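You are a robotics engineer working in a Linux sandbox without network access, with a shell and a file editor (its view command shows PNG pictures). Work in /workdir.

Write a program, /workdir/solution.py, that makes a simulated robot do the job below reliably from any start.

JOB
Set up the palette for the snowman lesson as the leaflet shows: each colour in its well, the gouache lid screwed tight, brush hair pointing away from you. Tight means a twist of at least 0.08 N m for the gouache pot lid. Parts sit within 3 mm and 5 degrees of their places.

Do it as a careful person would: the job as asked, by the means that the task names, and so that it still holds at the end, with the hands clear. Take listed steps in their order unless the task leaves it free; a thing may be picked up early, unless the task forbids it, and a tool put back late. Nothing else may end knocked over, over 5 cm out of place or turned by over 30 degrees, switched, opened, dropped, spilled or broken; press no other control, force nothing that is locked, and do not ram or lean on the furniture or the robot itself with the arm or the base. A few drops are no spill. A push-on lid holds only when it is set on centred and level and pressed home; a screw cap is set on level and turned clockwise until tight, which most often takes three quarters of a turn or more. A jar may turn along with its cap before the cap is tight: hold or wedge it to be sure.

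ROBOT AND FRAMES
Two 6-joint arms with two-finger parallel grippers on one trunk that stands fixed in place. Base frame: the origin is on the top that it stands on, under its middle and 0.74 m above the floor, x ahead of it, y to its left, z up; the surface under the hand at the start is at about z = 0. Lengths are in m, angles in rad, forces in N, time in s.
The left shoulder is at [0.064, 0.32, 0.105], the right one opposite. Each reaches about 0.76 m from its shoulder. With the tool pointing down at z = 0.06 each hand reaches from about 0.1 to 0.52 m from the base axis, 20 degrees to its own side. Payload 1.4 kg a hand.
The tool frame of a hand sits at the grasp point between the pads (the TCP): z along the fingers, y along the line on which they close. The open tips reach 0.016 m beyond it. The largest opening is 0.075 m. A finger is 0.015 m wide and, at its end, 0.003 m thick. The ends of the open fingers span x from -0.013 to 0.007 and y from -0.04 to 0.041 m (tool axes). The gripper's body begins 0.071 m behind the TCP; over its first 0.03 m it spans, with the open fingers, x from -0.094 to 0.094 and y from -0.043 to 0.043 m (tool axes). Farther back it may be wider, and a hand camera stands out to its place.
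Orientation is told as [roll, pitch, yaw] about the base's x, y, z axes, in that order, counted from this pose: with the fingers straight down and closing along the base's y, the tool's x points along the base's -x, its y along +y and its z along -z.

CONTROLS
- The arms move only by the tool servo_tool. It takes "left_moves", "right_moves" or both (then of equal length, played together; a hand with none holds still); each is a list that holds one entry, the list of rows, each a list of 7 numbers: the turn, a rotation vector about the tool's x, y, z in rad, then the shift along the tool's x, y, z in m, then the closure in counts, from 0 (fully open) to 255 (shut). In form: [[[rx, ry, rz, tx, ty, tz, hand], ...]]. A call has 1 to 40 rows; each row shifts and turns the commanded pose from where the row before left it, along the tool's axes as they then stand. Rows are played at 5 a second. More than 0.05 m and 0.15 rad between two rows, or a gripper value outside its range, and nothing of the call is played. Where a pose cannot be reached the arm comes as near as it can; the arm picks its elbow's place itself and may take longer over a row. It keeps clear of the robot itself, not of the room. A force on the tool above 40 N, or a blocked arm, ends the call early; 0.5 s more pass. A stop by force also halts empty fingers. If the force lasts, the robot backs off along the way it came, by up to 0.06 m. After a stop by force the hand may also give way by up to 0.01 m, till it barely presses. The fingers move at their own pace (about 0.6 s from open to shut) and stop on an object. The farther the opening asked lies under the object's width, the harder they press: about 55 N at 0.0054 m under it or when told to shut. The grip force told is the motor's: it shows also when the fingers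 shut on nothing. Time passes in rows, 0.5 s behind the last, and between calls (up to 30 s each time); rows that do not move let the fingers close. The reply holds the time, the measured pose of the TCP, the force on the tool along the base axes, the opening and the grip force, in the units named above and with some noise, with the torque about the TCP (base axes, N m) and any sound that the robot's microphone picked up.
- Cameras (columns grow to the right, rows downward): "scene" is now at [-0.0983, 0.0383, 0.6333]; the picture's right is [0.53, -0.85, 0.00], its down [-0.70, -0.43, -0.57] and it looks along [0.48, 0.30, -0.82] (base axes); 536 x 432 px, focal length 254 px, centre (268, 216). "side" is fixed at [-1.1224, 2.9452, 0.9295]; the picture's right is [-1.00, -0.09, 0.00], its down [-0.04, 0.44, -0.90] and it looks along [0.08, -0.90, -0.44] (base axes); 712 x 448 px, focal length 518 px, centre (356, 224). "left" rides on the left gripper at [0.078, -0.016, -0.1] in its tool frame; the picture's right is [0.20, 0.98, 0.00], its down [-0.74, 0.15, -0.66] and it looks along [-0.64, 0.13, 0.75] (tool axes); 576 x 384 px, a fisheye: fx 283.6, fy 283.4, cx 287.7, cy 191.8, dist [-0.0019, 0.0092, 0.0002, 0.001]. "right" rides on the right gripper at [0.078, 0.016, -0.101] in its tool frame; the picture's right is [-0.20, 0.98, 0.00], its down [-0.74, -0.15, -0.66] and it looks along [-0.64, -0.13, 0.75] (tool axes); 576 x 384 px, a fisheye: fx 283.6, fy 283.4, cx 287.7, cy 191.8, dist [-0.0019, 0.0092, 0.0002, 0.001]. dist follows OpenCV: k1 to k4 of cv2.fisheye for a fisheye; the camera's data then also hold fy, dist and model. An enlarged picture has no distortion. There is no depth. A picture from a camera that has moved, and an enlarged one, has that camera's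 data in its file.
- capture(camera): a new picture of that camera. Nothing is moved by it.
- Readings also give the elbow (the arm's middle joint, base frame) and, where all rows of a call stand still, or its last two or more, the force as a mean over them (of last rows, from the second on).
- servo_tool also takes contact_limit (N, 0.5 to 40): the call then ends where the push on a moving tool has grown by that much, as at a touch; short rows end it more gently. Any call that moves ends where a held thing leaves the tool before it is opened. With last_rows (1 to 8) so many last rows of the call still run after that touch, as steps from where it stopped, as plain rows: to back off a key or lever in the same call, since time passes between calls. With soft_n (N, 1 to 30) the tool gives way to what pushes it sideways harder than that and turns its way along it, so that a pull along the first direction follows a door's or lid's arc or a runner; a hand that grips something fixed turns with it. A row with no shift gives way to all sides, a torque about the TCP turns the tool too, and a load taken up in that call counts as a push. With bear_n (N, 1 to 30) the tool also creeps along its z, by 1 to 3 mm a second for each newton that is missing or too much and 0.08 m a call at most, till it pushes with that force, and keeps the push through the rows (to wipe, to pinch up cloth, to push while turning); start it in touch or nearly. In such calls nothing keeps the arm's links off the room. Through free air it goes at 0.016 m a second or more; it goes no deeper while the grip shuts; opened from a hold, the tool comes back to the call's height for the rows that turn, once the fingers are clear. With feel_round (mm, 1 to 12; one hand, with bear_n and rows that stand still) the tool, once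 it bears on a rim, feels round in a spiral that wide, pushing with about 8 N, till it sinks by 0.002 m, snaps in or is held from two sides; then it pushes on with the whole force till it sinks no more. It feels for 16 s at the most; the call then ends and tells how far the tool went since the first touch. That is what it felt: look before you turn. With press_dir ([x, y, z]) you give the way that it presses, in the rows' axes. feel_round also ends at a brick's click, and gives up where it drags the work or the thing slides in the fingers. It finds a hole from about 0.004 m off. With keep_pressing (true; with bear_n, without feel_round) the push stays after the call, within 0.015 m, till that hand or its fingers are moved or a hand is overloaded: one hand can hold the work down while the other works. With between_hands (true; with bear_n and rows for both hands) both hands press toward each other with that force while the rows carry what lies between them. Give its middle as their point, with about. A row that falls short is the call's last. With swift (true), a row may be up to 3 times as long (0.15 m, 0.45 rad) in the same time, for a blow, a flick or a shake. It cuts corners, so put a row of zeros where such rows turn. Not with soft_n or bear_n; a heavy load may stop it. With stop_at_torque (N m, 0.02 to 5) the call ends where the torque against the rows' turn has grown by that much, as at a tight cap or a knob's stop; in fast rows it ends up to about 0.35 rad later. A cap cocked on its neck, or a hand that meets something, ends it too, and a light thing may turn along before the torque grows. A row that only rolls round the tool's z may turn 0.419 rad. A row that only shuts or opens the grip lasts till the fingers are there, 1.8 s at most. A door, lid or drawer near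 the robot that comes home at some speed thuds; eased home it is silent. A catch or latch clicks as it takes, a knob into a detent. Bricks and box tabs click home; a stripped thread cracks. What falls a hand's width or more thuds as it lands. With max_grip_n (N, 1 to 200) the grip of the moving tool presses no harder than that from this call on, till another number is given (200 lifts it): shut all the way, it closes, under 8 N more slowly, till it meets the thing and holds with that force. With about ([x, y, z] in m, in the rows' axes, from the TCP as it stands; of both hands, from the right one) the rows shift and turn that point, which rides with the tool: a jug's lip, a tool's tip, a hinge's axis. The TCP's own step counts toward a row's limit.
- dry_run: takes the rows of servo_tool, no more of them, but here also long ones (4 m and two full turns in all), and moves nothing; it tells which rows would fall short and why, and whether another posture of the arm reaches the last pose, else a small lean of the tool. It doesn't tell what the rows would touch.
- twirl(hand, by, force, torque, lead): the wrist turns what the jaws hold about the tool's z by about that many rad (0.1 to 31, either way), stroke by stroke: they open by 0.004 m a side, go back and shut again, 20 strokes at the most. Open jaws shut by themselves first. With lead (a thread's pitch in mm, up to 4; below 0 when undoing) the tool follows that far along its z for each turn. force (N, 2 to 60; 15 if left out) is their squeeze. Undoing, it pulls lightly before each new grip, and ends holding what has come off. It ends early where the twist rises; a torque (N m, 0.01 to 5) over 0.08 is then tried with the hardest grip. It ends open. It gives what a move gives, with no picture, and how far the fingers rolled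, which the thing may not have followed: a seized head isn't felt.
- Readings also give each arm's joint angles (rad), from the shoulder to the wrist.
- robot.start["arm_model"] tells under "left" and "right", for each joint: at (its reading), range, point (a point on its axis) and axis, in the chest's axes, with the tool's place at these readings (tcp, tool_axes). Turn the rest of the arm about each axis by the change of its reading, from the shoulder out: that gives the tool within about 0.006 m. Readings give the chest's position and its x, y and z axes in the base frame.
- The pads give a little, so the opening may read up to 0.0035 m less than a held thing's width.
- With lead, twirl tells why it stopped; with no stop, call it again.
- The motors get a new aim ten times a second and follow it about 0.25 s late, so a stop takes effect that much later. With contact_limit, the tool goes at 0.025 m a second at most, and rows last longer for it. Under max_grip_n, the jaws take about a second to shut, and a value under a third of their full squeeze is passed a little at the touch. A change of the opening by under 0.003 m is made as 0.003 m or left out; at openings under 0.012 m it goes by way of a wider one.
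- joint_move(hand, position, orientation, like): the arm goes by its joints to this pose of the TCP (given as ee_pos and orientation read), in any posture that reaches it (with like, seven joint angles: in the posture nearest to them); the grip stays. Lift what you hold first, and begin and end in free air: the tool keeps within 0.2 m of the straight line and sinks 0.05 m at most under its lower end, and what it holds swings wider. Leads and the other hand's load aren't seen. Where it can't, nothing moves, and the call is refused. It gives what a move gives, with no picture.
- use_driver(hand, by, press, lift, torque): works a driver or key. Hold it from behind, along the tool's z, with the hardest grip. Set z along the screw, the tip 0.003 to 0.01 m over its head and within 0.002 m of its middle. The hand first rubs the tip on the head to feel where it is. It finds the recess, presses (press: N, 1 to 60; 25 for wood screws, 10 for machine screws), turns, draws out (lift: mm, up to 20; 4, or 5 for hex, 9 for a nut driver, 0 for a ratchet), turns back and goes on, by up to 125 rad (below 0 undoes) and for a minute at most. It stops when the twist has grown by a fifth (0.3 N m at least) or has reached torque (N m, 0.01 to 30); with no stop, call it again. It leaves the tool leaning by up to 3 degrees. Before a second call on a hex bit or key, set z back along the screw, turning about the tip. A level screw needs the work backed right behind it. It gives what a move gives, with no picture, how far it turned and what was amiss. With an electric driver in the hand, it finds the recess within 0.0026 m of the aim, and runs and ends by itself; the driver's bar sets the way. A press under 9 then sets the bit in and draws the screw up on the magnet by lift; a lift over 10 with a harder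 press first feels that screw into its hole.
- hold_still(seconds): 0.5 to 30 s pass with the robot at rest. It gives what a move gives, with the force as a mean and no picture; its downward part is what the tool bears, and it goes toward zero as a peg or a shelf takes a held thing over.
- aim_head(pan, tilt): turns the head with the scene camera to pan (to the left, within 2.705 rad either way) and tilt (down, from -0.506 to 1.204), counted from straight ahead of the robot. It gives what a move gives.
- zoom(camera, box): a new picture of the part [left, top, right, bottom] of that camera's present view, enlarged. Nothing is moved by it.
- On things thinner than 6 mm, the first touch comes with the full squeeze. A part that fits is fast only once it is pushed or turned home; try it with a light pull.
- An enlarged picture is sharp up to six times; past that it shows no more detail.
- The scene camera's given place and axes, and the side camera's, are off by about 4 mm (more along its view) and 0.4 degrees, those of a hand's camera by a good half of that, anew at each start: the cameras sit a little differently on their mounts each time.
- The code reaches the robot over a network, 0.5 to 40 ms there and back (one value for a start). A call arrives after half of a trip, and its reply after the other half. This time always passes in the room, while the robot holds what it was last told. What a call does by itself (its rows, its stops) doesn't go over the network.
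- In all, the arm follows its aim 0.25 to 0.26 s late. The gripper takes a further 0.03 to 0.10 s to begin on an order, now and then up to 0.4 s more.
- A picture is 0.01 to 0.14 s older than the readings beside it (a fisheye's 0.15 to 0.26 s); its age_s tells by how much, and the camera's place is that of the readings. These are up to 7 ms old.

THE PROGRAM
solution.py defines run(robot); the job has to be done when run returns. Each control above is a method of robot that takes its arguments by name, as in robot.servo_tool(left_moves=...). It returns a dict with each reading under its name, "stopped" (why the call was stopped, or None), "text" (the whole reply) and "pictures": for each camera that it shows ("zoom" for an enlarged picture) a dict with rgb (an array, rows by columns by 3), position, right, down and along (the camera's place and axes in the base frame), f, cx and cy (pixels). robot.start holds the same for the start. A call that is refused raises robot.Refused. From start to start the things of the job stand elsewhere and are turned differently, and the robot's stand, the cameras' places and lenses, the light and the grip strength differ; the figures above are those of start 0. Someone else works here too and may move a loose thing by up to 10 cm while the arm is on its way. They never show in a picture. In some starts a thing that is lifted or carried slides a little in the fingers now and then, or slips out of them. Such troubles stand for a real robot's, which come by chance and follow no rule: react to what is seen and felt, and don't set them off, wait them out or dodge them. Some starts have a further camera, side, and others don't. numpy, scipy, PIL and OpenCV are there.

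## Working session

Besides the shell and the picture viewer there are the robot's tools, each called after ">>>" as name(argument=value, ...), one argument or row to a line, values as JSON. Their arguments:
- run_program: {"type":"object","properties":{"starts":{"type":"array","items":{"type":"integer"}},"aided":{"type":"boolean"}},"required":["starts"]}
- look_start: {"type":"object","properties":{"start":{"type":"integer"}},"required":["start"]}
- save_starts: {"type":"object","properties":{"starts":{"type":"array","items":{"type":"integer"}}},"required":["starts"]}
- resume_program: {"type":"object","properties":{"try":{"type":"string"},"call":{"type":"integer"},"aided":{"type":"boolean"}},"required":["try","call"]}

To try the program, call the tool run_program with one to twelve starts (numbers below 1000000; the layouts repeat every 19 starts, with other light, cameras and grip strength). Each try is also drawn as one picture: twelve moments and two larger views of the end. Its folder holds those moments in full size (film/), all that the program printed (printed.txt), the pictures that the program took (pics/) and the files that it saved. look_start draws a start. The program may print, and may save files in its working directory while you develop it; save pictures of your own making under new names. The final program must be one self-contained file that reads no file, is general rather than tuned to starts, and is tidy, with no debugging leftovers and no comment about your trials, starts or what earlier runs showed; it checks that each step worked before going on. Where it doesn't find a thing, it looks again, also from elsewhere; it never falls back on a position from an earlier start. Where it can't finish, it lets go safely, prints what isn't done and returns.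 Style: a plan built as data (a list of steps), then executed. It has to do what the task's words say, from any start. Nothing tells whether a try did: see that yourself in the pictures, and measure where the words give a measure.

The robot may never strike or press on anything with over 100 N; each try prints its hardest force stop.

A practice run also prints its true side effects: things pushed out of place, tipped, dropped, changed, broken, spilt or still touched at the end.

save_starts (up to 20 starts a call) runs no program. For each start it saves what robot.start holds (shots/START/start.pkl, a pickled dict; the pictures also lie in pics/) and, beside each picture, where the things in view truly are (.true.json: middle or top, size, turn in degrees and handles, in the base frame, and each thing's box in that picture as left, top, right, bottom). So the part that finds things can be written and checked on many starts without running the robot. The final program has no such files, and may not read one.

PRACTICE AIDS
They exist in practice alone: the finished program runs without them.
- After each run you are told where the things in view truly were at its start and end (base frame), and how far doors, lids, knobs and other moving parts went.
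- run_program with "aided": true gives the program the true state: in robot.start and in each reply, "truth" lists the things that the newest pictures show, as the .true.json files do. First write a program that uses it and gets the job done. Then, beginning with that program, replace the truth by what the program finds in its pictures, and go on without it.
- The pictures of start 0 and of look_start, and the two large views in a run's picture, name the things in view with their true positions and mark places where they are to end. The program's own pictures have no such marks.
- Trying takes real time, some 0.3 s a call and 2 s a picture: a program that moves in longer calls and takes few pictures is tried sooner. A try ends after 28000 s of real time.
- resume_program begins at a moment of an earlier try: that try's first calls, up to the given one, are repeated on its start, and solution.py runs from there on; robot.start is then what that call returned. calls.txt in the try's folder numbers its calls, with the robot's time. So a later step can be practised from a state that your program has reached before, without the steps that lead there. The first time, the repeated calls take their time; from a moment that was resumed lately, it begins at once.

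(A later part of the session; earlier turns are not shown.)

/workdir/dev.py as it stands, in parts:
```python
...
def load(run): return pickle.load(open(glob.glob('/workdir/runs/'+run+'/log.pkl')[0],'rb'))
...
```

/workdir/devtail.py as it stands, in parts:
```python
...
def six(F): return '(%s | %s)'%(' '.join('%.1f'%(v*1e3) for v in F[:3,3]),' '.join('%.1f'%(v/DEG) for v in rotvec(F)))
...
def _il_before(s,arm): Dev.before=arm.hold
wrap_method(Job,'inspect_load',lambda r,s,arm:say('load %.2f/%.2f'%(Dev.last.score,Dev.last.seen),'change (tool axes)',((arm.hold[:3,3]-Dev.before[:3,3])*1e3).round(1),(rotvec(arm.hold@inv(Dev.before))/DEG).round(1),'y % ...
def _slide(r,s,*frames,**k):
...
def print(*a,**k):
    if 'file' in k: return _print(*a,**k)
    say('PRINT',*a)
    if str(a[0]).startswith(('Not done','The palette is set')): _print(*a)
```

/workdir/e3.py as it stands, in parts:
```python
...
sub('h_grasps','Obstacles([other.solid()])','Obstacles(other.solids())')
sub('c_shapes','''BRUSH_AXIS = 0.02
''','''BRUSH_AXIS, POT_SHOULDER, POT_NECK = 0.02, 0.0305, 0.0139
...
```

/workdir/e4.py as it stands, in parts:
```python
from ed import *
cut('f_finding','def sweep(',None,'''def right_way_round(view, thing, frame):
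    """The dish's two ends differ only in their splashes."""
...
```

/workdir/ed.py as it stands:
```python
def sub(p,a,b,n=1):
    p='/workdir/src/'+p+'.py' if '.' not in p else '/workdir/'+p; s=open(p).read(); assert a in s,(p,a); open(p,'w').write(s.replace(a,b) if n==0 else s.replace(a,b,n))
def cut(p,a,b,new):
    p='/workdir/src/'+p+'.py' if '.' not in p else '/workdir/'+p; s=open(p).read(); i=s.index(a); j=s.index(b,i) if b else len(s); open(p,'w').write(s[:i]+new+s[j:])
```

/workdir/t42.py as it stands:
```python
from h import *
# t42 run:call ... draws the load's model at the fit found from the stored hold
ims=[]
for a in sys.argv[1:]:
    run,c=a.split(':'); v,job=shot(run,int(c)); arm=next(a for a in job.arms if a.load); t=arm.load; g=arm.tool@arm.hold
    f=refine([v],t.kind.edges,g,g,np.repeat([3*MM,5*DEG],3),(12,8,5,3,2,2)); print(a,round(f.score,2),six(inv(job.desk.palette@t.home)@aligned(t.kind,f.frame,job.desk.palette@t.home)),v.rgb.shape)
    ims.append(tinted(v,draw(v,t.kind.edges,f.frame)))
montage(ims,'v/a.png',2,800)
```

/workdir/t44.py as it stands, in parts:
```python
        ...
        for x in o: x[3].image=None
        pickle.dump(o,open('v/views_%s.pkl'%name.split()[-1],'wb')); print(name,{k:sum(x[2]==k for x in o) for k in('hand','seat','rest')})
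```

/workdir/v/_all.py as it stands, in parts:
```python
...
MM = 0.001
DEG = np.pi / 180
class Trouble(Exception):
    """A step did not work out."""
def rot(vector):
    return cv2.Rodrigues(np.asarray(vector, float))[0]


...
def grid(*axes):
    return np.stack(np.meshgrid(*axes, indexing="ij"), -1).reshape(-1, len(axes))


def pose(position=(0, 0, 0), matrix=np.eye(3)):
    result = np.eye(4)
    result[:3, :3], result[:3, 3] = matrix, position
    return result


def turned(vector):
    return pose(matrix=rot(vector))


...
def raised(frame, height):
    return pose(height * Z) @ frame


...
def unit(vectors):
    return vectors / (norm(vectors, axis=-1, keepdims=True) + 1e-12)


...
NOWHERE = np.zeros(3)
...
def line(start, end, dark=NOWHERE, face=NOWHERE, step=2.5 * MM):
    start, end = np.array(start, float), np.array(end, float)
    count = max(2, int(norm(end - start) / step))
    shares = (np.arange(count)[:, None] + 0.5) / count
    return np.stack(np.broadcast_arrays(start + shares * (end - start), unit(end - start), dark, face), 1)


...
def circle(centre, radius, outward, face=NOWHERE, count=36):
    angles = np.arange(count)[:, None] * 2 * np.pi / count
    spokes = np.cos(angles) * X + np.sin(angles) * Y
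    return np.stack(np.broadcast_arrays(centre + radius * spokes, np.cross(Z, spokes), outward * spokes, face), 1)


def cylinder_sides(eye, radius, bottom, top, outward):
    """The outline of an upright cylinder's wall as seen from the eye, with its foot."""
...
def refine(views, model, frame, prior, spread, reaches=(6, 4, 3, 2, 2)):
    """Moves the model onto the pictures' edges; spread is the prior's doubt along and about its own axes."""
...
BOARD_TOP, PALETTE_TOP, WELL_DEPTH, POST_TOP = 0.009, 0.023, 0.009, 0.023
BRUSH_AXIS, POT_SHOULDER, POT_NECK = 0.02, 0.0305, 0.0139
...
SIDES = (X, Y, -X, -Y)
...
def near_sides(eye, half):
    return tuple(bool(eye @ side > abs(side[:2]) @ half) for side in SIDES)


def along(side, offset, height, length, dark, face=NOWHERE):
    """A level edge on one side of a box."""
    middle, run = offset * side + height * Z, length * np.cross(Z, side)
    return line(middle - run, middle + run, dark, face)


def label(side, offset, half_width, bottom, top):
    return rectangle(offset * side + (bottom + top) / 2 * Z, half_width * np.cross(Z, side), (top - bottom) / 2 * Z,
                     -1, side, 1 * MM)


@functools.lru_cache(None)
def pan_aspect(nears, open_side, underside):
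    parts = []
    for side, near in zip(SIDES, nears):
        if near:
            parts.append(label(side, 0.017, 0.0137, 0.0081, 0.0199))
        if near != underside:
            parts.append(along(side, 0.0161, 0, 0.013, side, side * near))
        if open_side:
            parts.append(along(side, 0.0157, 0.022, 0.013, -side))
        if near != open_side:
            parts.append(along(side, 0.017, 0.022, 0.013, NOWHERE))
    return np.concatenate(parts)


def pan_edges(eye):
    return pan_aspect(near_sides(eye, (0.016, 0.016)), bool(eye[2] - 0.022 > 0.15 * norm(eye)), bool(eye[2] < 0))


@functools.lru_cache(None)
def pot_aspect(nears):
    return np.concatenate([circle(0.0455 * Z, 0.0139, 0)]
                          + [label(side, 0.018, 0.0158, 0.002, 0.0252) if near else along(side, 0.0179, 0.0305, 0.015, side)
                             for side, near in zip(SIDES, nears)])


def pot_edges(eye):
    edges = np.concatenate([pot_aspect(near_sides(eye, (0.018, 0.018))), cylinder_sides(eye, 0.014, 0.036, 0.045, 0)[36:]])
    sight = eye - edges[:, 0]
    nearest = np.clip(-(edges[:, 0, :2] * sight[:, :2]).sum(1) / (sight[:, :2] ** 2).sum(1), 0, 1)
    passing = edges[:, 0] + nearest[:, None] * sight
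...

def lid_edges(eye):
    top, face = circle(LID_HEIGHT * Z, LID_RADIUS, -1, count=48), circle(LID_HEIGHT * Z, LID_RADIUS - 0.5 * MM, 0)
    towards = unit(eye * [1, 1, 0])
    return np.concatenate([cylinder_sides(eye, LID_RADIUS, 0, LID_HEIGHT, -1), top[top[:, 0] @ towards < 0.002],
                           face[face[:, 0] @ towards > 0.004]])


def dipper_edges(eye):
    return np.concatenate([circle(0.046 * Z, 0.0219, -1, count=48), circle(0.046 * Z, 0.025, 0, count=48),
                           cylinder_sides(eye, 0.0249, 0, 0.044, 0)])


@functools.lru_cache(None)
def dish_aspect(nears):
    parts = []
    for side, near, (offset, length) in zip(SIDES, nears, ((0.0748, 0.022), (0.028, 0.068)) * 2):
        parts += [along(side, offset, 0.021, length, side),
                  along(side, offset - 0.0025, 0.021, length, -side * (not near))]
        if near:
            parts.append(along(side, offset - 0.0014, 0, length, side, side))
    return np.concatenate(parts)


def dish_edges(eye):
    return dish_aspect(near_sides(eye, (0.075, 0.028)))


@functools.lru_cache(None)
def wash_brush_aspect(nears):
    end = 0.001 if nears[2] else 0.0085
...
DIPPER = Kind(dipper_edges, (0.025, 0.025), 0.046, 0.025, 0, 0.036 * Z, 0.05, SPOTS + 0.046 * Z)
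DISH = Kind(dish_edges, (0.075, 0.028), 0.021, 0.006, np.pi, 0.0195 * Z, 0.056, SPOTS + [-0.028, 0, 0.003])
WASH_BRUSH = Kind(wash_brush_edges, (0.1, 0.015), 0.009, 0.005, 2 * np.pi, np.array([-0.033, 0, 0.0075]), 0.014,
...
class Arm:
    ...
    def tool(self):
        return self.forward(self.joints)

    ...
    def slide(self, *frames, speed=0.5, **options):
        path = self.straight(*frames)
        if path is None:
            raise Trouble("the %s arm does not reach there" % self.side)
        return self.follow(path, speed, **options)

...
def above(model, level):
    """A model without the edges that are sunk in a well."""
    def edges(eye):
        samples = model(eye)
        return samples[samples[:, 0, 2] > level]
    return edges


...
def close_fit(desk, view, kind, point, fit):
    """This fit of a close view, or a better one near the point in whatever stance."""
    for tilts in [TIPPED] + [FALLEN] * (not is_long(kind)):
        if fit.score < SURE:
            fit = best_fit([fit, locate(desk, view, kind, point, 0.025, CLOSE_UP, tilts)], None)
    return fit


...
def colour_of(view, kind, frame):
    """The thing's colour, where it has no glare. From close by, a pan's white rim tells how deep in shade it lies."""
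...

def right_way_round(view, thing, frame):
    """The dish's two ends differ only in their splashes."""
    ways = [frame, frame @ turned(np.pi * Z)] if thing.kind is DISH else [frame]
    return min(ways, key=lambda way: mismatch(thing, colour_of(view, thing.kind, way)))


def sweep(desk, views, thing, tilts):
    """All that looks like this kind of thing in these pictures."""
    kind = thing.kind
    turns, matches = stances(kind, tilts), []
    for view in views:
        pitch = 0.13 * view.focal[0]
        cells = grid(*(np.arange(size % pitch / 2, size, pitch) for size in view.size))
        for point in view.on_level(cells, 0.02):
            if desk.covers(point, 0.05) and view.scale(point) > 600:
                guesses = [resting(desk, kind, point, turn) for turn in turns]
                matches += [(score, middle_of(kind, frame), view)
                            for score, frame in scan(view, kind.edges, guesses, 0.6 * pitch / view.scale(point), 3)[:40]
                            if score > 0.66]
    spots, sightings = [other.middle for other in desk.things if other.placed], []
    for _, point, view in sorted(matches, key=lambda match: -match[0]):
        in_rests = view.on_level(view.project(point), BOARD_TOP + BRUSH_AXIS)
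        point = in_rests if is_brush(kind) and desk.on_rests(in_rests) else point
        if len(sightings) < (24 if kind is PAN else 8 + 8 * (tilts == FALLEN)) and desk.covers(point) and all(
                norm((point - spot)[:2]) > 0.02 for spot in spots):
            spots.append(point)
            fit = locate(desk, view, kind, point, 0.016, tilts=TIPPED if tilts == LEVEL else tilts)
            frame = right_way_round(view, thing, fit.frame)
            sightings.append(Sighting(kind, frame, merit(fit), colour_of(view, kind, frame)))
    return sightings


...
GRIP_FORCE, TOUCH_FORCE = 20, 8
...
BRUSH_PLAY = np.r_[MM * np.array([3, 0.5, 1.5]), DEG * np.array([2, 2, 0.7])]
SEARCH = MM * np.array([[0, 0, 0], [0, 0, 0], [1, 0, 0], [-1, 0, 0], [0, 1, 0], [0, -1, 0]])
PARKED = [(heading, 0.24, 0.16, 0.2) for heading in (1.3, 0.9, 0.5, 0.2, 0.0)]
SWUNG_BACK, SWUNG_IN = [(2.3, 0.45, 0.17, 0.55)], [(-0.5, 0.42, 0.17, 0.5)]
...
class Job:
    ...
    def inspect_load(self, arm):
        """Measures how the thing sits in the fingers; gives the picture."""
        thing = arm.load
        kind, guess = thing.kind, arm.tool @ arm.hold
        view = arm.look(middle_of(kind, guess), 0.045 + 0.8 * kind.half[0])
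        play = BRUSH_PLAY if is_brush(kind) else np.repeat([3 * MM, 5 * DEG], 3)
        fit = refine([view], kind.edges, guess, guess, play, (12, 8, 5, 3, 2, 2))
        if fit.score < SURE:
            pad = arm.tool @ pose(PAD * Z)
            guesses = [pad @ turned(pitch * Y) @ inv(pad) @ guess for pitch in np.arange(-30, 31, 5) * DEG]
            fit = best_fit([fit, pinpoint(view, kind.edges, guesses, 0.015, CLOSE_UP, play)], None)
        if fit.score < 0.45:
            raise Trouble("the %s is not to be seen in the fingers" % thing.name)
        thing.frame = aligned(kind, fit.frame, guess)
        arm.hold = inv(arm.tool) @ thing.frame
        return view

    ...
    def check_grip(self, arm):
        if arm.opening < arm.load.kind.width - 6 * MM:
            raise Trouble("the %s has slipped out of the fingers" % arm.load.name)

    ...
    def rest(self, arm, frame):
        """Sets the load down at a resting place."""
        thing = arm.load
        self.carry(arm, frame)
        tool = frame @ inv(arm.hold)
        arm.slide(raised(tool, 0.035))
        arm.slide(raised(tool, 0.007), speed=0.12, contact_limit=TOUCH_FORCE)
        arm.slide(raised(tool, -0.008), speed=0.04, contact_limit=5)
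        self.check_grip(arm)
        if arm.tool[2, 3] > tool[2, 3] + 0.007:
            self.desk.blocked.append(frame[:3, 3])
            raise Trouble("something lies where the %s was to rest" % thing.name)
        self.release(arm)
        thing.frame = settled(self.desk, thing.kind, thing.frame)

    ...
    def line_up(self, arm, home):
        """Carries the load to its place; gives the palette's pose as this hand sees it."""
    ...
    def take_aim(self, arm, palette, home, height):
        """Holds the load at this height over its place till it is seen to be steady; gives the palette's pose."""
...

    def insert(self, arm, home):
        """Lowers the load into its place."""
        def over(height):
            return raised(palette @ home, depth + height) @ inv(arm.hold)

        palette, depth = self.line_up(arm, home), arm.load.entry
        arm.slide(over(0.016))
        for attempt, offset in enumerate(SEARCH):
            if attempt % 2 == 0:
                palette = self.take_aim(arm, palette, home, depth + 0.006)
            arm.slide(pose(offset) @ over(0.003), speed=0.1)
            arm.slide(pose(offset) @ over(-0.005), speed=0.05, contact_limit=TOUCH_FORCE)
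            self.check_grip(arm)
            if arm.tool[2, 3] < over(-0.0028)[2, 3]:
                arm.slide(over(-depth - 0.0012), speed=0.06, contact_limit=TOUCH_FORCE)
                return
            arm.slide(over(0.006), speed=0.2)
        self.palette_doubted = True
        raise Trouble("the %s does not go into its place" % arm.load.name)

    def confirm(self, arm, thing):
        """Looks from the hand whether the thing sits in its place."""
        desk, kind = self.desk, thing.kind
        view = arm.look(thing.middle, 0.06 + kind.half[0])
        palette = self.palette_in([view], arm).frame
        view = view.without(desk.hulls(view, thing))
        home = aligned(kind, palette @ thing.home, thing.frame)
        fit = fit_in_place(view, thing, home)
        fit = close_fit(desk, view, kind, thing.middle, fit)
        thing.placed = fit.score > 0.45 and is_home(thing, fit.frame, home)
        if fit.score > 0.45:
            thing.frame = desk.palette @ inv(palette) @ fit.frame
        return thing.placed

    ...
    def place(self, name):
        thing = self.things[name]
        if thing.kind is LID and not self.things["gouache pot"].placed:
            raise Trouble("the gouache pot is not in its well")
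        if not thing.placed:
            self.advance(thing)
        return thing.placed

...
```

```bash
cd /workdir && cp -r src v/src_ctx6 && cat > e5.py <<'EOF'
from ed import *
cut('c_shapes','@functools.lru_cache(None)\ndef pot_aspect','def lid_edges','''@functools.lru_cache(None)
def pot_aspect(nears):
    parts = []
    for side, near in zip(SIDES, nears):
        if near:
            parts += [label(side, 0.018, 0.0158, 0.0027, 0.025), along(side, 0.0175, 0, 0.014, side, side)]
        else:
            parts.append(along(side, 0.018, 0.0296, 0.014, NOWHERE))
    return np.concatenate(parts)


def pot_edges(eye):
    nears, towards = near_sides(eye, (0.019, 0.019)), unit(eye * [1, 1, 0])
    far_rim, near_rim = circle(0.0454 * Z, 0.0133, 0), circle(0.045 * Z, POT_NECK, 0)
    parts = [pot_aspect(nears), far_rim[far_rim[:, 0] @ towards < 0], near_rim[near_rim[:, 0] @ towards > 0],
             cylinder_sides(eye, POT_NECK, 0.035, 0.044, 0)[36:]]
    for k in range(4):
        if nears[k] != nears[k - 1]:
            core = 0.0154 * (SIDES[k] + SIDES[k - 1])
            across = np.cross(Z, unit((eye - core) * [1, 1, 0]))
            corner = core + 0.0026 * across * np.sign(across @ core)
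            parts.append(line(corner + 0.003 * Z, corner + 0.027 * Z))
    edges = np.concatenate(parts)
    points, sight = edges[:, 0], eye - edges[:, 0]
    passing = [points + sight * (level - points[:, 2:]) / (sight[:, 2:] + 1e-9) for level in (0.036, 0.04, 0.043, 0.046)]
    behind_neck = (norm(np.array(passing)[..., :2], axis=2) < POT_NECK + 0.7 * MM).any(0) & (points[:, 2] < 0.033)
    return edges[~behind_neck]


''')
cut('c_shapes','def dipper_edges','@functools.lru_cache(None)\ndef wash_brush_aspect','''def dipper_edges(eye):
    return np.concatenate([circle(0.0457 * Z, 0.022, -1, count=48), circle(0.0459 * Z, 0.025, 0, count=48),
                           cylinder_sides(eye, 0.025, 0, 0.044, 0)])


@functools.lru_cache(None)
def dish_aspect(nears, afar):
    parts = []
    for side, near, (offset, length) in zip(SIDES, nears, ((0.0749, 0.021), (0.0278, 0.066)) * 2):
        parts.append(along(side, offset - 0.0026, 0.0207, length, -side * (not (near and afar))))
        if afar or not near:
            parts.append(along(side, offset, 0.0207, length, side))
        if near:
            parts.append(along(side, offset - 0.0008, 0, length, side * afar, side))
    return np.concatenate(parts)


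def dish_edges(eye):
    return dish_aspect(near_sides(eye, (0.079, 0.032)), bool(norm(eye) > 0.35))


''')
EOF
python e5.py && export OMP_NUM_THREADS=1 && cat > t46.py <<'EOF'
"""consistency of the close fits: t46 name"""
from h import *
for name in sys.argv[1:]:
    V=pickle.load(open('v/views_%s.pkl'%name,'rb')); t=next(t for t in parts() if t.name.endswith(name)); kind=t.kind
    for run,c,k,v,F,sd in V:
        v.image=cv2.GaussianBlur(v.rgb.astype(np.float32),(0,0),0.7)
        m=above(kind.edges,1.5*MM+WELL_DEPTH) if k=='seat' else kind.edges
        f=refine([v],m,F,F,np.repeat([3*MM,5*DEG],3),(12,8,5,3,2,2) if k!='seat' else (6,4,3,2,2))
        print(name,run,c,k,'%.2f/%.2f'%(f.score,f.seen),six(inv(F)@f.frame))
EOF
python t46.py dish pot
```

```text
dish 018_start0 1076 rest 0.85/1.00 (-0.2 0.2 1.0 | -0.4 0.5 0.1)
dish 018_start0 1083 hand 0.76/0.79 (-0.7 0.0 0.9 | 0.0 -0.5 0.3)
dish 018_start0 1109 rest 0.87/0.95 (-0.1 0.3 1.1 | -1.4 -0.1 0.1)
dish 018_start0 1160 rest 0.87/1.00 (-0.0 0.3 0.8 | -0.5 0.4 0.2)
dish 018_start0 1167 hand 0.67/0.75 (0.2 -0.3 1.2 | -0.3 -0.4 0.3)
dish 018_start0 1171 hand 0.63/0.77 (-0.3 0.1 1.4 | -0.2 -0.1 0.3)
dish 018_start0 1173 hand 0.66/0.74 (1.0 -0.3 0.6 | -0.7 0.7 0.3)
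dish 018_start0 1180 seat 0.94/1.00 (0.0 0.4 -0.1 | -0.9 0.2 0.1)
dish 018_start0 1282 seat 0.81/0.85 (0.1 0.5 0.1 | 0.5 0.1 0.1)
dish 018_start0 1057 rest 0.80/0.73 (-0.2 0.2 0.8 | -0.1 0.2 -0.0)
dish 018_start0 1073 rest 0.80/0.73 (-0.3 0.1 1.0 | -1.2 0.2 -0.0)
dish 018_start0 1105 rest 0.81/0.73 (-0.4 0.7 -0.2 | -1.0 -0.3 0.1)
dish 018_start1 591 rest 0.76/1.00 (-1.3 -0.1 1.7 | 0.9 2.3 0.0)
dish 018_start1 598 hand 0.64/0.75 (1.0 -1.1 -0.3 | 0.2 -0.8 0.2)
dish 018_start1 611 seat 0.93/1.00 (-0.6 0.3 -0.2 | -0.5 0.0 0.1)
dish 018_start2 357 rest 0.83/1.00 (0.1 0.2 1.2 | -1.1 0.4 -0.0)
dish 018_start2 364 hand 0.62/0.78 (0.8 -1.7 1.3 | -0.5 -0.6 -0.2)
dish 018_start2 368 hand 0.61/0.82 (-0.1 0.5 1.3 | 0.6 0.2 0.2)
dish 018_start2 393 hand 0.63/0.82 (-0.0 0.4 0.9 | 0.1 -0.6 -0.2)
dish 018_start2 400 seat 0.79/1.00 (-0.1 -0.3 0.2 | -1.3 0.3 -0.0)
dish 018_start4 642 rest 0.87/1.00 (-2.1 -0.1 1.8 | -0.4 0.5 -0.1)
dish 018_start4 649 hand 0.66/0.79 (-0.2 0.1 2.0 | -0.2 -1.1 0.1)
dish 018_start4 653 hand 0.67/0.76 (0.0 -0.2 1.0 | -0.0 0.4 0.5)
dish 018_start4 660 seat 0.90/1.00 (-0.4 0.2 -0.2 | -0.0 0.1 0.2)
dish 018_start5 455 rest 0.93/1.00 (-0.2 -0.1 1.1 | -0.6 0.6 -0.0)
dish 018_start5 462 hand 0.60/0.71 (0.0 0.3 2.7 | 0.0 -1.8 -0.3)
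dish 018_start5 468 hand 0.57/0.77 (-0.4 -0.1 1.2 | -0.2 0.8 0.0)
dish 018_start5 511 hand 0.68/0.78 (0.4 -1.1 0.3 | -2.2 0.5 0.3)
dish 018_start5 519 rest 0.96/1.00 (-0.3 -0.2 1.2 | 0.4 0.1 -0.1)
dish 018_start5 526 hand 0.58/0.71 (-0.8 0.1 1.8 | -1.1 -0.1 -0.3)
dish 018_start5 530 hand 0.58/0.76 (-0.5 -0.0 0.4 | -0.4 0.0 0.0)
dish 018_start5 568 hand 0.57/0.78 (-0.0 -0.2 0.9 | -0.2 0.0 0.1)
dish 018_start5 579 seat 0.91/1.00 (0.4 0.8 0.2 | -0.1 0.3 -0.1)
dish 018_start13 413 rest 0.88/1.00 (-0.1 -0.0 1.1 | -1.4 0.5 0.0)
dish 018_start13 420 hand 0.63/0.75 (1.7 -0.7 1.7 | -0.2 -0.2 0.2)
dish 018_start13 424 hand 0.55/0.80 (-0.2 0.2 0.9 | 0.2 0.2 -0.1)
dish 018_start13 442 hand 0.65/0.79 (0.6 -0.4 1.6 | 0.6 -1.2 -0.1)
dish 018_start13 453 seat 0.95/1.00 (0.2 0.1 -0.2 | -0.5 0.5 -0.2)
dish 013_start3 90 rest 0.90/1.00 (-4.5 0.2 2.9 | -1.2 0.7 -0.0)
dish 013_start3 97 hand 0.61/0.80 (0.6 -0.2 1.2 | -0.3 -1.3 -0.1)
dish 013_start3 101 hand 0.55/0.81 (-0.1 0.3 1.1 | 0.1 -0.0 0.1)
dish 013_start3 108 seat 0.93/1.00 (0.2 0.5 0.3 | -0.0 0.4 0.1)
dish 013_start12 185 rest 0.87/1.00 (0.1 -0.0 1.1 | 1.6 -0.6 -0.0)
dish 013_start12 192 hand 0.61/0.79 (-0.5 -0.3 0.1 | -1.8 -0.1 0.5)
dish 013_start12 196 hand 0.65/0.79 (0.3 -0.3 1.1 | -0.9 -0.7 0.3)
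dish 013_start12 205 seat 0.88/1.00 (0.2 -0.8 0.5 | -0.9 -0.1 0.0)
dish 013_start4 72 rest 0.97/0.60 (0.2 -1.0 -0.6 | -1.8 0.3 -0.2)
dish 013_start4 74 rest 0.93/0.72 (0.2 -0.0 0.8 | -1.8 1.6 -0.4)
dish 013_start4 97 rest 0.79/0.47 (-0.4 0.1 1.0 | 0.5 0.3 0.1)
pot 018_start0 1213 rest 0.84/1.00 (-0.5 0.0 0.4 | 0.3 -0.2 0.0)
pot 018_start0 1220 hand 0.82/0.77 (0.1 -0.0 0.4 | -0.3 1.0 0.1)
pot 018_start0 1224 hand 0.84/0.77 (-1.0 0.0 1.1 | -0.0 0.3 0.4)
pot 018_start0 1231 seat 0.84/1.00 (-0.5 -0.5 -0.0 | -0.3 0.5 -0.1)
pot 018_start0 1316 seat 0.69/1.00 (-0.0 -0.6 -0.6 | -0.8 0.0 0.2)
pot 018_start0 1320 seat 0.76/0.82 (0.0 -0.5 -0.9 | -0.5 0.1 0.3)
pot 018_start1 541 rest 0.76/1.00 (0.3 0.4 2.1 | 0.2 0.5 1.6)
pot 018_start1 613 rest 0.78/1.00 (-0.2 0.9 1.8 | -0.3 0.5 0.4)
pot 018_start1 620 hand 0.74/0.77 (-0.9 -0.9 0.6 | 0.6 -0.0 0.2)
pot 018_start1 624 hand 0.73/0.77 (0.2 1.1 1.3 | 0.6 0.2 0.2)
pot 018_start1 631 seat 0.70/1.00 (-0.4 0.3 -0.1 | 0.2 -0.1 -0.1)
pot 018_start1 660 seat 0.57/1.00 (-0.2 0.1 -0.4 | -0.8 0.5 -0.0)
pot 018_start2 403 rest 0.91/1.00 (0.1 0.7 0.8 | 0.1 0.4 0.1)
pot 018_start2 410 hand 0.88/0.77 (0.6 1.2 -0.5 | 0.8 -0.5 0.7)
pot 018_start2 75 rest 0.88/0.22 (-0.4 -0.4 -0.8 | 0.1 0.4 0.0)
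pot 018_start2 419 rest 0.73/1.00 (-0.0 -0.4 0.4 | 0.0 0.1 -0.1)
pot 018_start2 426 hand 0.68/0.60 (0.4 0.9 0.6 | -0.6 -0.3 -0.3)
pot 018_start2 430 hand 0.84/0.77 (0.3 -1.3 2.0 | -0.1 -0.2 -0.4)
pot 018_start2 437 seat 0.82/1.00 (0.5 -0.6 0.1 | -0.5 0.1 -0.3)
pot 018_start2 483 seat 0.66/1.00 (0.5 -0.2 -0.7 | 0.3 0.2 -0.3)
pot 018_start2 487 seat 0.52/0.80 (0.2 -0.2 0.5 | -1.5 0.7 -2.0)
pot 018_start4 455 rest 0.83/0.87 (-0.8 -1.6 1.7 | 0.9 -0.4 -0.2)
pot 018_start4 662 rest 0.88/1.00 (-0.9 0.1 1.3 | 0.6 -0.4 0.1)
pot 018_start4 669 hand 0.49/0.77 (0.8 0.5 -0.9 | 0.3 -1.9 1.1)
pot 018_start4 673 hand 0.88/0.77 (-0.9 -0.8 1.8 | -0.7 -0.1 0.4)
pot 018_start4 680 seat 0.87/1.00 (-0.7 -0.8 0.4 | -0.3 0.5 -0.5)
pot 018_start4 725 seat 0.69/1.00 (0.6 -0.5 -0.7 | 0.2 0.2 0.6)
pot 018_start4 729 seat 0.66/0.80 (-0.2 -0.2 0.9 | 0.6 -0.5 0.6)
pot 018_start4 731 seat 0.84/0.62 (-0.0 -0.3 -1.8 | -0.2 0.1 0.2)
pot 018_start5 581 rest 0.81/1.00 (-0.4 0.3 0.3 | 1.5 0.3 0.0)
pot 018_start5 588 hand 0.72/0.72 (0.3 -0.9 -1.5 | -0.8 -0.5 -0.8)
pot 018_start5 609 hand 0.84/0.76 (-2.0 0.3 2.2 | 0.8 0.9 -0.1)
pot 018_start5 613 hand 0.83/0.77 (-0.7 0.8 1.7 | 0.0 0.4 0.0)
pot 018_start5 620 seat 0.81/1.00 (-0.3 0.0 -0.1 | -0.1 0.2 -0.2)
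pot 018_start5 649 seat 0.72/1.00 (-0.1 0.4 -0.8 | -0.3 0.2 -0.3)
pot 018_start5 653 seat 0.76/0.80 (0.2 0.4 -0.7 | -0.3 -0.4 -0.3)
pot 018_start13 455 rest 0.83/1.00 (-0.9 0.1 1.3 | 0.4 0.3 -0.1)
pot 018_start13 466 hand 0.88/0.76 (-0.7 0.2 0.8 | -0.0 0.3 0.0)
pot 018_start13 473 seat 0.84/1.00 (-0.4 0.2 -0.2 | -0.3 0.3 -0.5)
pot 018_start13 502 seat 0.70/1.00 (-0.5 0.7 -0.2 | -0.0 0.1 -0.3)
pot 018_start13 506 seat 0.77/0.77 (0.1 0.9 -1.8 | 0.6 0.4 0.1)
pot 013_start12 207 rest 0.68/1.00 (0.2 -0.9 2.0 | -0.1 -0.5 -0.4)
pot 013_start12 214 hand 0.54/0.72 (-0.3 0.4 0.7 | 3.5 -0.1 -0.7)
pot 013_start12 218 hand 0.85/0.77 (0.7 -1.3 2.4 | -0.0 -0.2 -0.2)
pot 013_start12 225 seat 0.82/1.00 (-0.2 -0.6 0.0 | -0.4 0.2 -0.2)
pot 013_start12 249 seat 0.00/0.00 (0.0 -0.0 -0.0 | 0.0 0.0 -0.0)
pot 013_start12 258 seat 0.79/1.00 (-0.1 -0.8 0.0 | 0.2 -0.1 0.1)
pot 013_start12 276 seat 0.40/0.99 (-0.3 -0.5 -1.3 | -0.6 0.9 -0.3)
pot 013_start12 280 seat 0.79/0.71 (-0.4 -0.9 1.5 | -1.2 1.2 -0.3)
pot 013_start12 283 seat 0.74/0.49 (-0.8 -0.7 1.0 | -0.6 1.2 -0.4)
pot 013_start12 288 seat 0.85/0.45 (0.7 1.0 0.1 | 1.7 -0.3 -0.3)
pot 013_start4 124 rest 0.88/1.00 (-1.0 -0.1 1.7 | 1.5 -0.8 -0.2)
pot 013_start4 131 hand 0.85/0.77 (-1.7 0.6 0.3 | 0.4 0.6 0.3)
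pot 013_start4 135 hand 0.88/0.77 (-0.8 0.4 1.6 | 0.1 0.4 0.6)
pot 013_start4 142 seat 0.88/1.00 (-0.8 0.2 0.2 | -0.3 0.6 -0.3)
pot 013_start4 177 seat 0.74/1.00 (-0.2 -0.1 0.3 | -0.1 0.2 -0.4)
pot 013_start4 180 seat 0.82/1.00 (0.0 -0.2 0.4 | -0.5 -0.2 -0.7)
pot 013_start4 196 seat 0.72/0.78 (-0.2 0.5 0.6 | 0.3 -0.4 0.1)
pot 013_start4 199 seat 0.76/0.52 (-0.2 0.8 0.5 | 1.0 0.3 0.1)
pot 013_start4 205 seat 0.87/0.45 (0.2 -1.0 0.7 | -0.2 -1.3 -0.1)
```

```bash
cd /workdir && export OMP_NUM_THREADS=1 && python t42.py 018_start5:468 018_start13:424 018_start4:669 013_start12:214
```

```text
018_start5:468 0.57 (-1.2 -0.8 15.8 | -0.2 0.8 0.2) (576, 576, 3)
018_start13:424 0.56 (-0.6 -0.5 16.6 | 0.3 0.2 -0.3) (576, 576, 3)
018_start4:669 0.56 (-0.4 -1.1 40.2 | 0.4 -1.4 1.5) (576, 576, 3)
013_start12:214 0.69 (0.4 -0.9 41.5 | -0.2 0.3 -0.9) (576, 576, 3)
```

View /workdir/v/a.png

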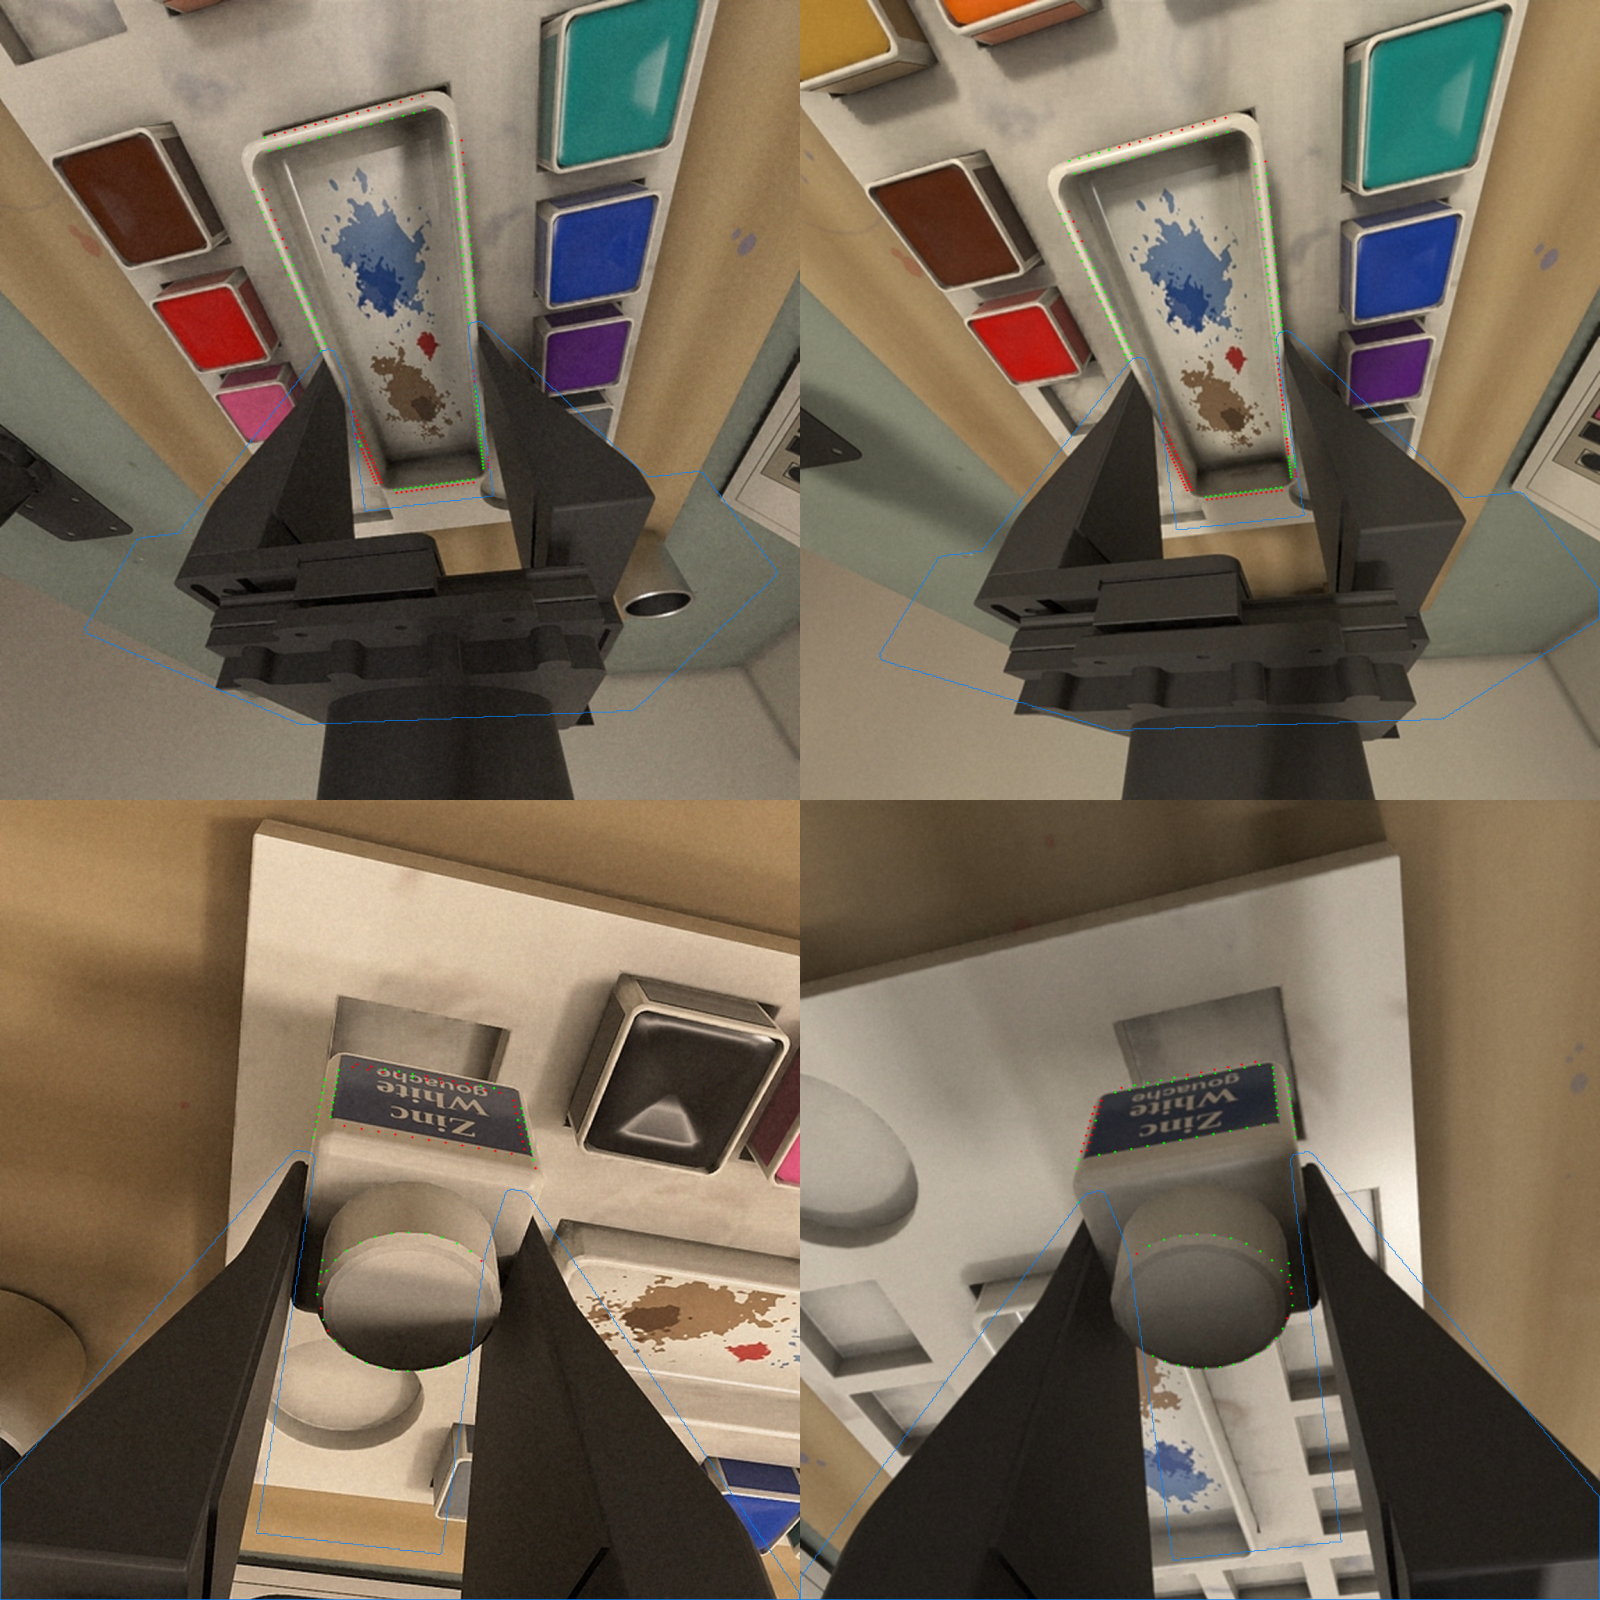

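```bash
cd /workdir && cat > e6.py <<'EOF'
from ed import *
sub('c_shapes','near_sides(eye, (0.079, 0.032))','near_sides(eye, (0.06, 0.03))')
sub('c_shapes','0.021, 0.006, np.pi, 0.0195','0.021, 0.006, 2 * np.pi, 0.0195')
cut('f_finding','def right_way_round','def sweep','''def right_way_round(view, kind, frame):
    """The dish's two ends differ only in their splashes; the blue one tells."""
    ways = [frame, frame @ turned(np.pi * Z)] if kind is DISH else [frame]
    return max(ways, key=lambda way: colour_of(view, kind, way) @ (-1, 0, 1))


''')
sub('f_finding','right_way_round(view, thing, fit.frame)','right_way_round(view, kind, fit.frame)')
sub('f_finding','''CLOSE_UP, tilts)], None)
    return fit
''','''CLOSE_UP, tilts)], None)
    return fit._replace(frame=right_way_round(view, kind, fit.frame))
''')
sub('i_job','''            guesses = [pad @ turned(pitch * Y) @ inv(pad) @ guess for pitch in np.arange(-30, 31, 5) * DEG]
''','''            guesses = [raised(pad @ turned(pitch * Y) @ inv(pad) @ guess, height)
                       for pitch, height in grid(np.arange(-30, 31, 5) * DEG, (-3 * MM, 0, 3 * MM))]
''')
sub('i_job','tool[2, 3] + 0.007:','tool[2, 3] + 0.011:')
sub('i_job','SEARCH = MM * np.array([[0, 0, 0], [0, 0, 0], [1, 0, 0], [-1, 0, 0], [0, 1, 0], [0, -1, 0]])\n',
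 'SPIRAL = [pose(radius * rot(turn * Z) @ X) for radius, turn in np.linspace((0.8 * MM, 0), (2.2 * MM, 4 * np.pi), 17)]\n')
cut('i_job','    def insert(self','    def confirm','''    def insert(self, arm, home):
        """Lowers the load into its place. Where it catches on the rim, it is circled under a light push."""
        def over(height):
            return raised(palette @ home, height) @ inv(arm.hold)

        def goes_down():
            arm.slide(over(-1.2 * MM), speed=0.06, contact_limit=TOUCH_FORCE)
            self.check_grip(arm)
            return arm.tool[2, 3] < over(2.8 * MM)[2, 3]

        palette, entry = self.line_up(arm, home), arm.load.entry
        arm.slide(over(entry + 0.016))
        for _ in range(4):
            palette = self.take_aim(arm, palette, home, entry + 0.006)
            arm.slide(over(entry + 0.003), speed=0.1)
            if goes_down():
                return
            pushing = over(arm.tool[2, 3] - over(1.2 * MM)[2, 3])
            arm.slide(*(offset @ pushing for offset in SPIRAL), pushing, speed=0.03)
            if goes_down():
                return
            arm.slide(over(entry + 0.011), speed=0.2)
        self.palette_doubted = True
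        raise Trouble("the %s does not go into its place" % arm.load.name)

''')
EOF
python e6.py && export OMP_NUM_THREADS=1 && (python t14.py 0 1 2 3 4 5 6 7 8 9 > v/p1.txt & python t14.py 10 11 12 13 14 15 16 17 18 > v/p2.txt; wait; cat v/p1.txt v/p2.txt)
```

```text
0 0 leaf:l0/0 lemo:l30/30>l0/0 oran:l0/0 ochr:l10/10 turq:l20/20 coba:l0/0 viol:l0/0 grey:l10/10 sien:l0/0 red:l0/0 rose:l0/0 blac:l30/30>l0/0 dish:l0/0 pot:l24/40>l0/0 dipp:r20/20>l0/0 teal:l10/10 redb:l20/20 19s
1 0 leaf:l0/0 lemo:l30/30>l0/0 oran:l0/0!1.5 ochr:l10/10 turq:l20/20 coba:l0/0 viol:l0/0 grey:l10/10 sien:l0/0 red:l0/0 rose:l0/0 blac:l37/40*!2.0~>l0/0 dish:l0/0 pot:l0/0 dipp:l20/20 teal:l10/10 redb:l20/20 13s
2 -0.4 leaf:l20/20 lemo:l10/10 oran:r0/0 ochr:l0/0 turq:l10/10>r0/0 coba:l0/0>r0/0 viol:l0/0>r0/0 grey:l28/40>r0/0 sien:l10/10 red:l0/0 rose:r0/0 blac:l4/20>r0/0 dish:r0/0 pot:l0/0>r0/0 dipp:r10/10 teal:r10/10 redb:r0/0 14s
3 -0.4 leaf:l20/20 lemo:l10/10 oran:l10/10 ochr:l0/0 turq:l12/20>r0/0 coba:l0/0>r0/0 viol:r30/30>r0/0 grey:l10/10>r0/0 sien:r0/0 red:l10/10 rose:r0/0 blac:l0/0>r0/0 dish:r0/0 pot:l25/40>r0/0 dipp:r0/0 teal:r10/10 redb:r0/0 14s
4 0 leaf:l0/0 lemo:l40/40>l0/0 oran:l0/0 ochr:l0/0 turq:l20/20 coba:l0/0 viol:l0/0 grey:l20/20 sien:l0/0 red:l0/0 rose:l0/0 blac:l20/20 dish:l0/0 pot:l0/0 dipp:l0/0 teal:l10/10 redb:l20/20 10s
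5 -0.5 leaf:r0/0 lemo:l0/0>r0/0 oran:r0/0 ochr:r10/10 turq:l4/20>r0/0 coba:r0/0 viol:r0/0 grey:l10/10>r0/0 sien:r20/20 red:l20/20>r0/0 rose:r0/0 blac:l0/0>r0/0 dish:r0/0 pot:r20/20 dipp:r10/10 teal:r0/0 redb:r0/0 13s
6 0 leaf:l0/0 lemo:l0/0 oran:l12/0* ochr:l40/40>l0/0 turq:l20/20 coba:l0/0 viol:l0/0 grey:l20/20 sien:l0/0 red:l30/30>l0/0 rose:l0/0 blac:l20/20 dish:l0/0 pot:l0/0 dipp:l20/20 teal:l10/10 redb:l20/20 10s
7 -0.1 leaf:l0/0 lemo:l30/30>l0/0 oran:l0/0 ochr:l10/10 turq:l0/0 coba:l0/0 viol:l0/0 grey:l10/10 sien:l0/0 red:l0/0 rose:l11/10*!1.8 blac:l10/10 dish:l10/10 pot:l19/0 dipp:r10/10 teal:l40/40!2.8 redb:r0/0>l0/0 15s
8 -0.4 leaf:l20/20 lemo:l22/40>r0/0 oran:r0/0 ochr:l0/0 turq:l8/10*>r0/0 coba:l13/20*!1.7>r0/0 viol:r0/0 grey:l5/20>r0/0 sien:l10/10 red:l0/0 rose:r10/10 blac:l0/0>r0/0 dish:r0/0 pot:r0/0 dipp:r10/10 teal:r10/10 redb:r0/0 20s
9 -0.1 leaf:l0/0 lemo:l20/20 oran:l0/0 ochr:l10/10 turq:l23/40>l0/0 coba:l10/10 viol:l7/10*!1.5 grey:l10/10 sien:l0/0 red:l0/0 rose:l0/0 blac:l0/0 dish:l10/10 pot:l0/0 dipp:r10/10 teal:l40/40!2.8 redb:r0/0>l0/0 15s
10 -0.5 leaf:r0/0 lemo:l0/0>r0/0 oran:r0/0 ochr:l23/0 turq:l20/20>r0/0 coba:r20/20 viol:r10/10 grey:l23/40>r0/0 sien:r20/20 red:l10/10>r0/0 rose:r0/0 blac:l0/0>r0/0 dish:r0/0 pot:r0/0 dipp:r0/0 teal:r0/0 redb:r0/0 15s
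11 -0.4 leaf:l20/20 lemo:l10/10 oran:l0/0 ochr:l30/40>r0/0 turq:l0/0>r0/0 coba:l30/30!1.6>r0/0 viol:l0/0>r0/0 grey:l0/0>r0/0 sien:l10/10 red:l0/0 rose:r0/0 blac:l5/20>r0/0 dish:r0/0 pot:l0/0>r0/0 dipp:r0/0 teal:r10/10 redb:r0/0 21s
12 -0.5 leaf:r20/20 lemo:l21/40>r0/0 oran:r0/0 ochr:r10/10 turq:l20/20>r0/0 coba:r10/10 viol:r20/20 grey:l0/0>r0/0 sien:l0/0>r0/0 red:l10/10>r0/0 rose:r0/0 blac:l0/0>r0/0 dish:r0/0 pot:r0/0 dipp:r0/0 teal:r0/0 redb:r0/0 14s
13 -0.6 leaf:r0/0 lemo:l10/10>r0/0 oran:r0/0 ochr:r10/10 turq:l10/10>r0/0 coba:r0/0 viol:r0/0 grey:l20/20>r0/0 sien:r0/0 red:r0/0 rose:r20/20!2.0 blac:l0/0>r0/0 dish:r0/0 pot:r0/0 dipp:r10/10 teal:r10/10 redb:r20/20 18s
14 -0.4 leaf:l20/20 lemo:l4/20*!1.7 oran:r0/0 ochr:l0/0 turq:l10/10>r0/0 coba:r0/0 viol:r0/0 grey:l0/0>r0/0 sien:l10/10 red:l0/0 rose:r0/0 blac:l0/0>r0/0 dish:r0/0 pot:l29/20*!2.4>r0/0 dipp:r0/0 teal:r10/10 redb:r0/0 21s
15 -0.35 leaf:l13/10*!2.2 lemo:l10/10 oran:l0/0 ochr:l0/0 turq:l26/40>r10/10 coba:r10/10 viol:l0/0>r0/0 grey:l0/0>r0/0 sien:l0/0 red:l10/10 rose:l2/0* blac:l20/20 dish:r10/10 pot:l0/0>r0/0 dipp:r0/0 teal:r20/20 redb:r10/10 23s
16 -0.5 leaf:r0/0 lemo:l3/20>r0/0 oran:r0/0 ochr:l0/0 turq:l22/40>r0/0 coba:r0/0 viol:r16/0 grey:l21/40>r0/0 sien:r20/20 red:r20/20 rose:r21/0 blac:l0/0>r0/0 dish:r0/0 pot:r0/0 dipp:r20/20 teal:r0/0 redb:r0/0 8s
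17 -0.4 leaf:l20/20 lemo:l10/10 oran:r0/0 ochr:l0/0 turq:l0/0>r0/0 coba:l0/0>r0/0 viol:r0/0 grey:l0/0>r0/0 sien:l10/10 red:l0/0 rose:l20/20 blac:l0/0>r0/0 dish:r0/0 pot:r10/10 dipp:r0/0 teal:r10/10 redb:r0/0 13s
18 -0.5 leaf:r0/0 lemo:r20/20 oran:r0/0 ochr:l0/0 turq:l0/0>r0/0 coba:r0/0 viol:r0/0 grey:l0/0>r0/0 sien:r10/10 red:l10/30>r0/0 rose:r0/0 blac:l10/10>r0/0 dish:r0/0 pot:r0/0 dipp:r0/0 teal:r0/0 redb:r0/0 12s
```

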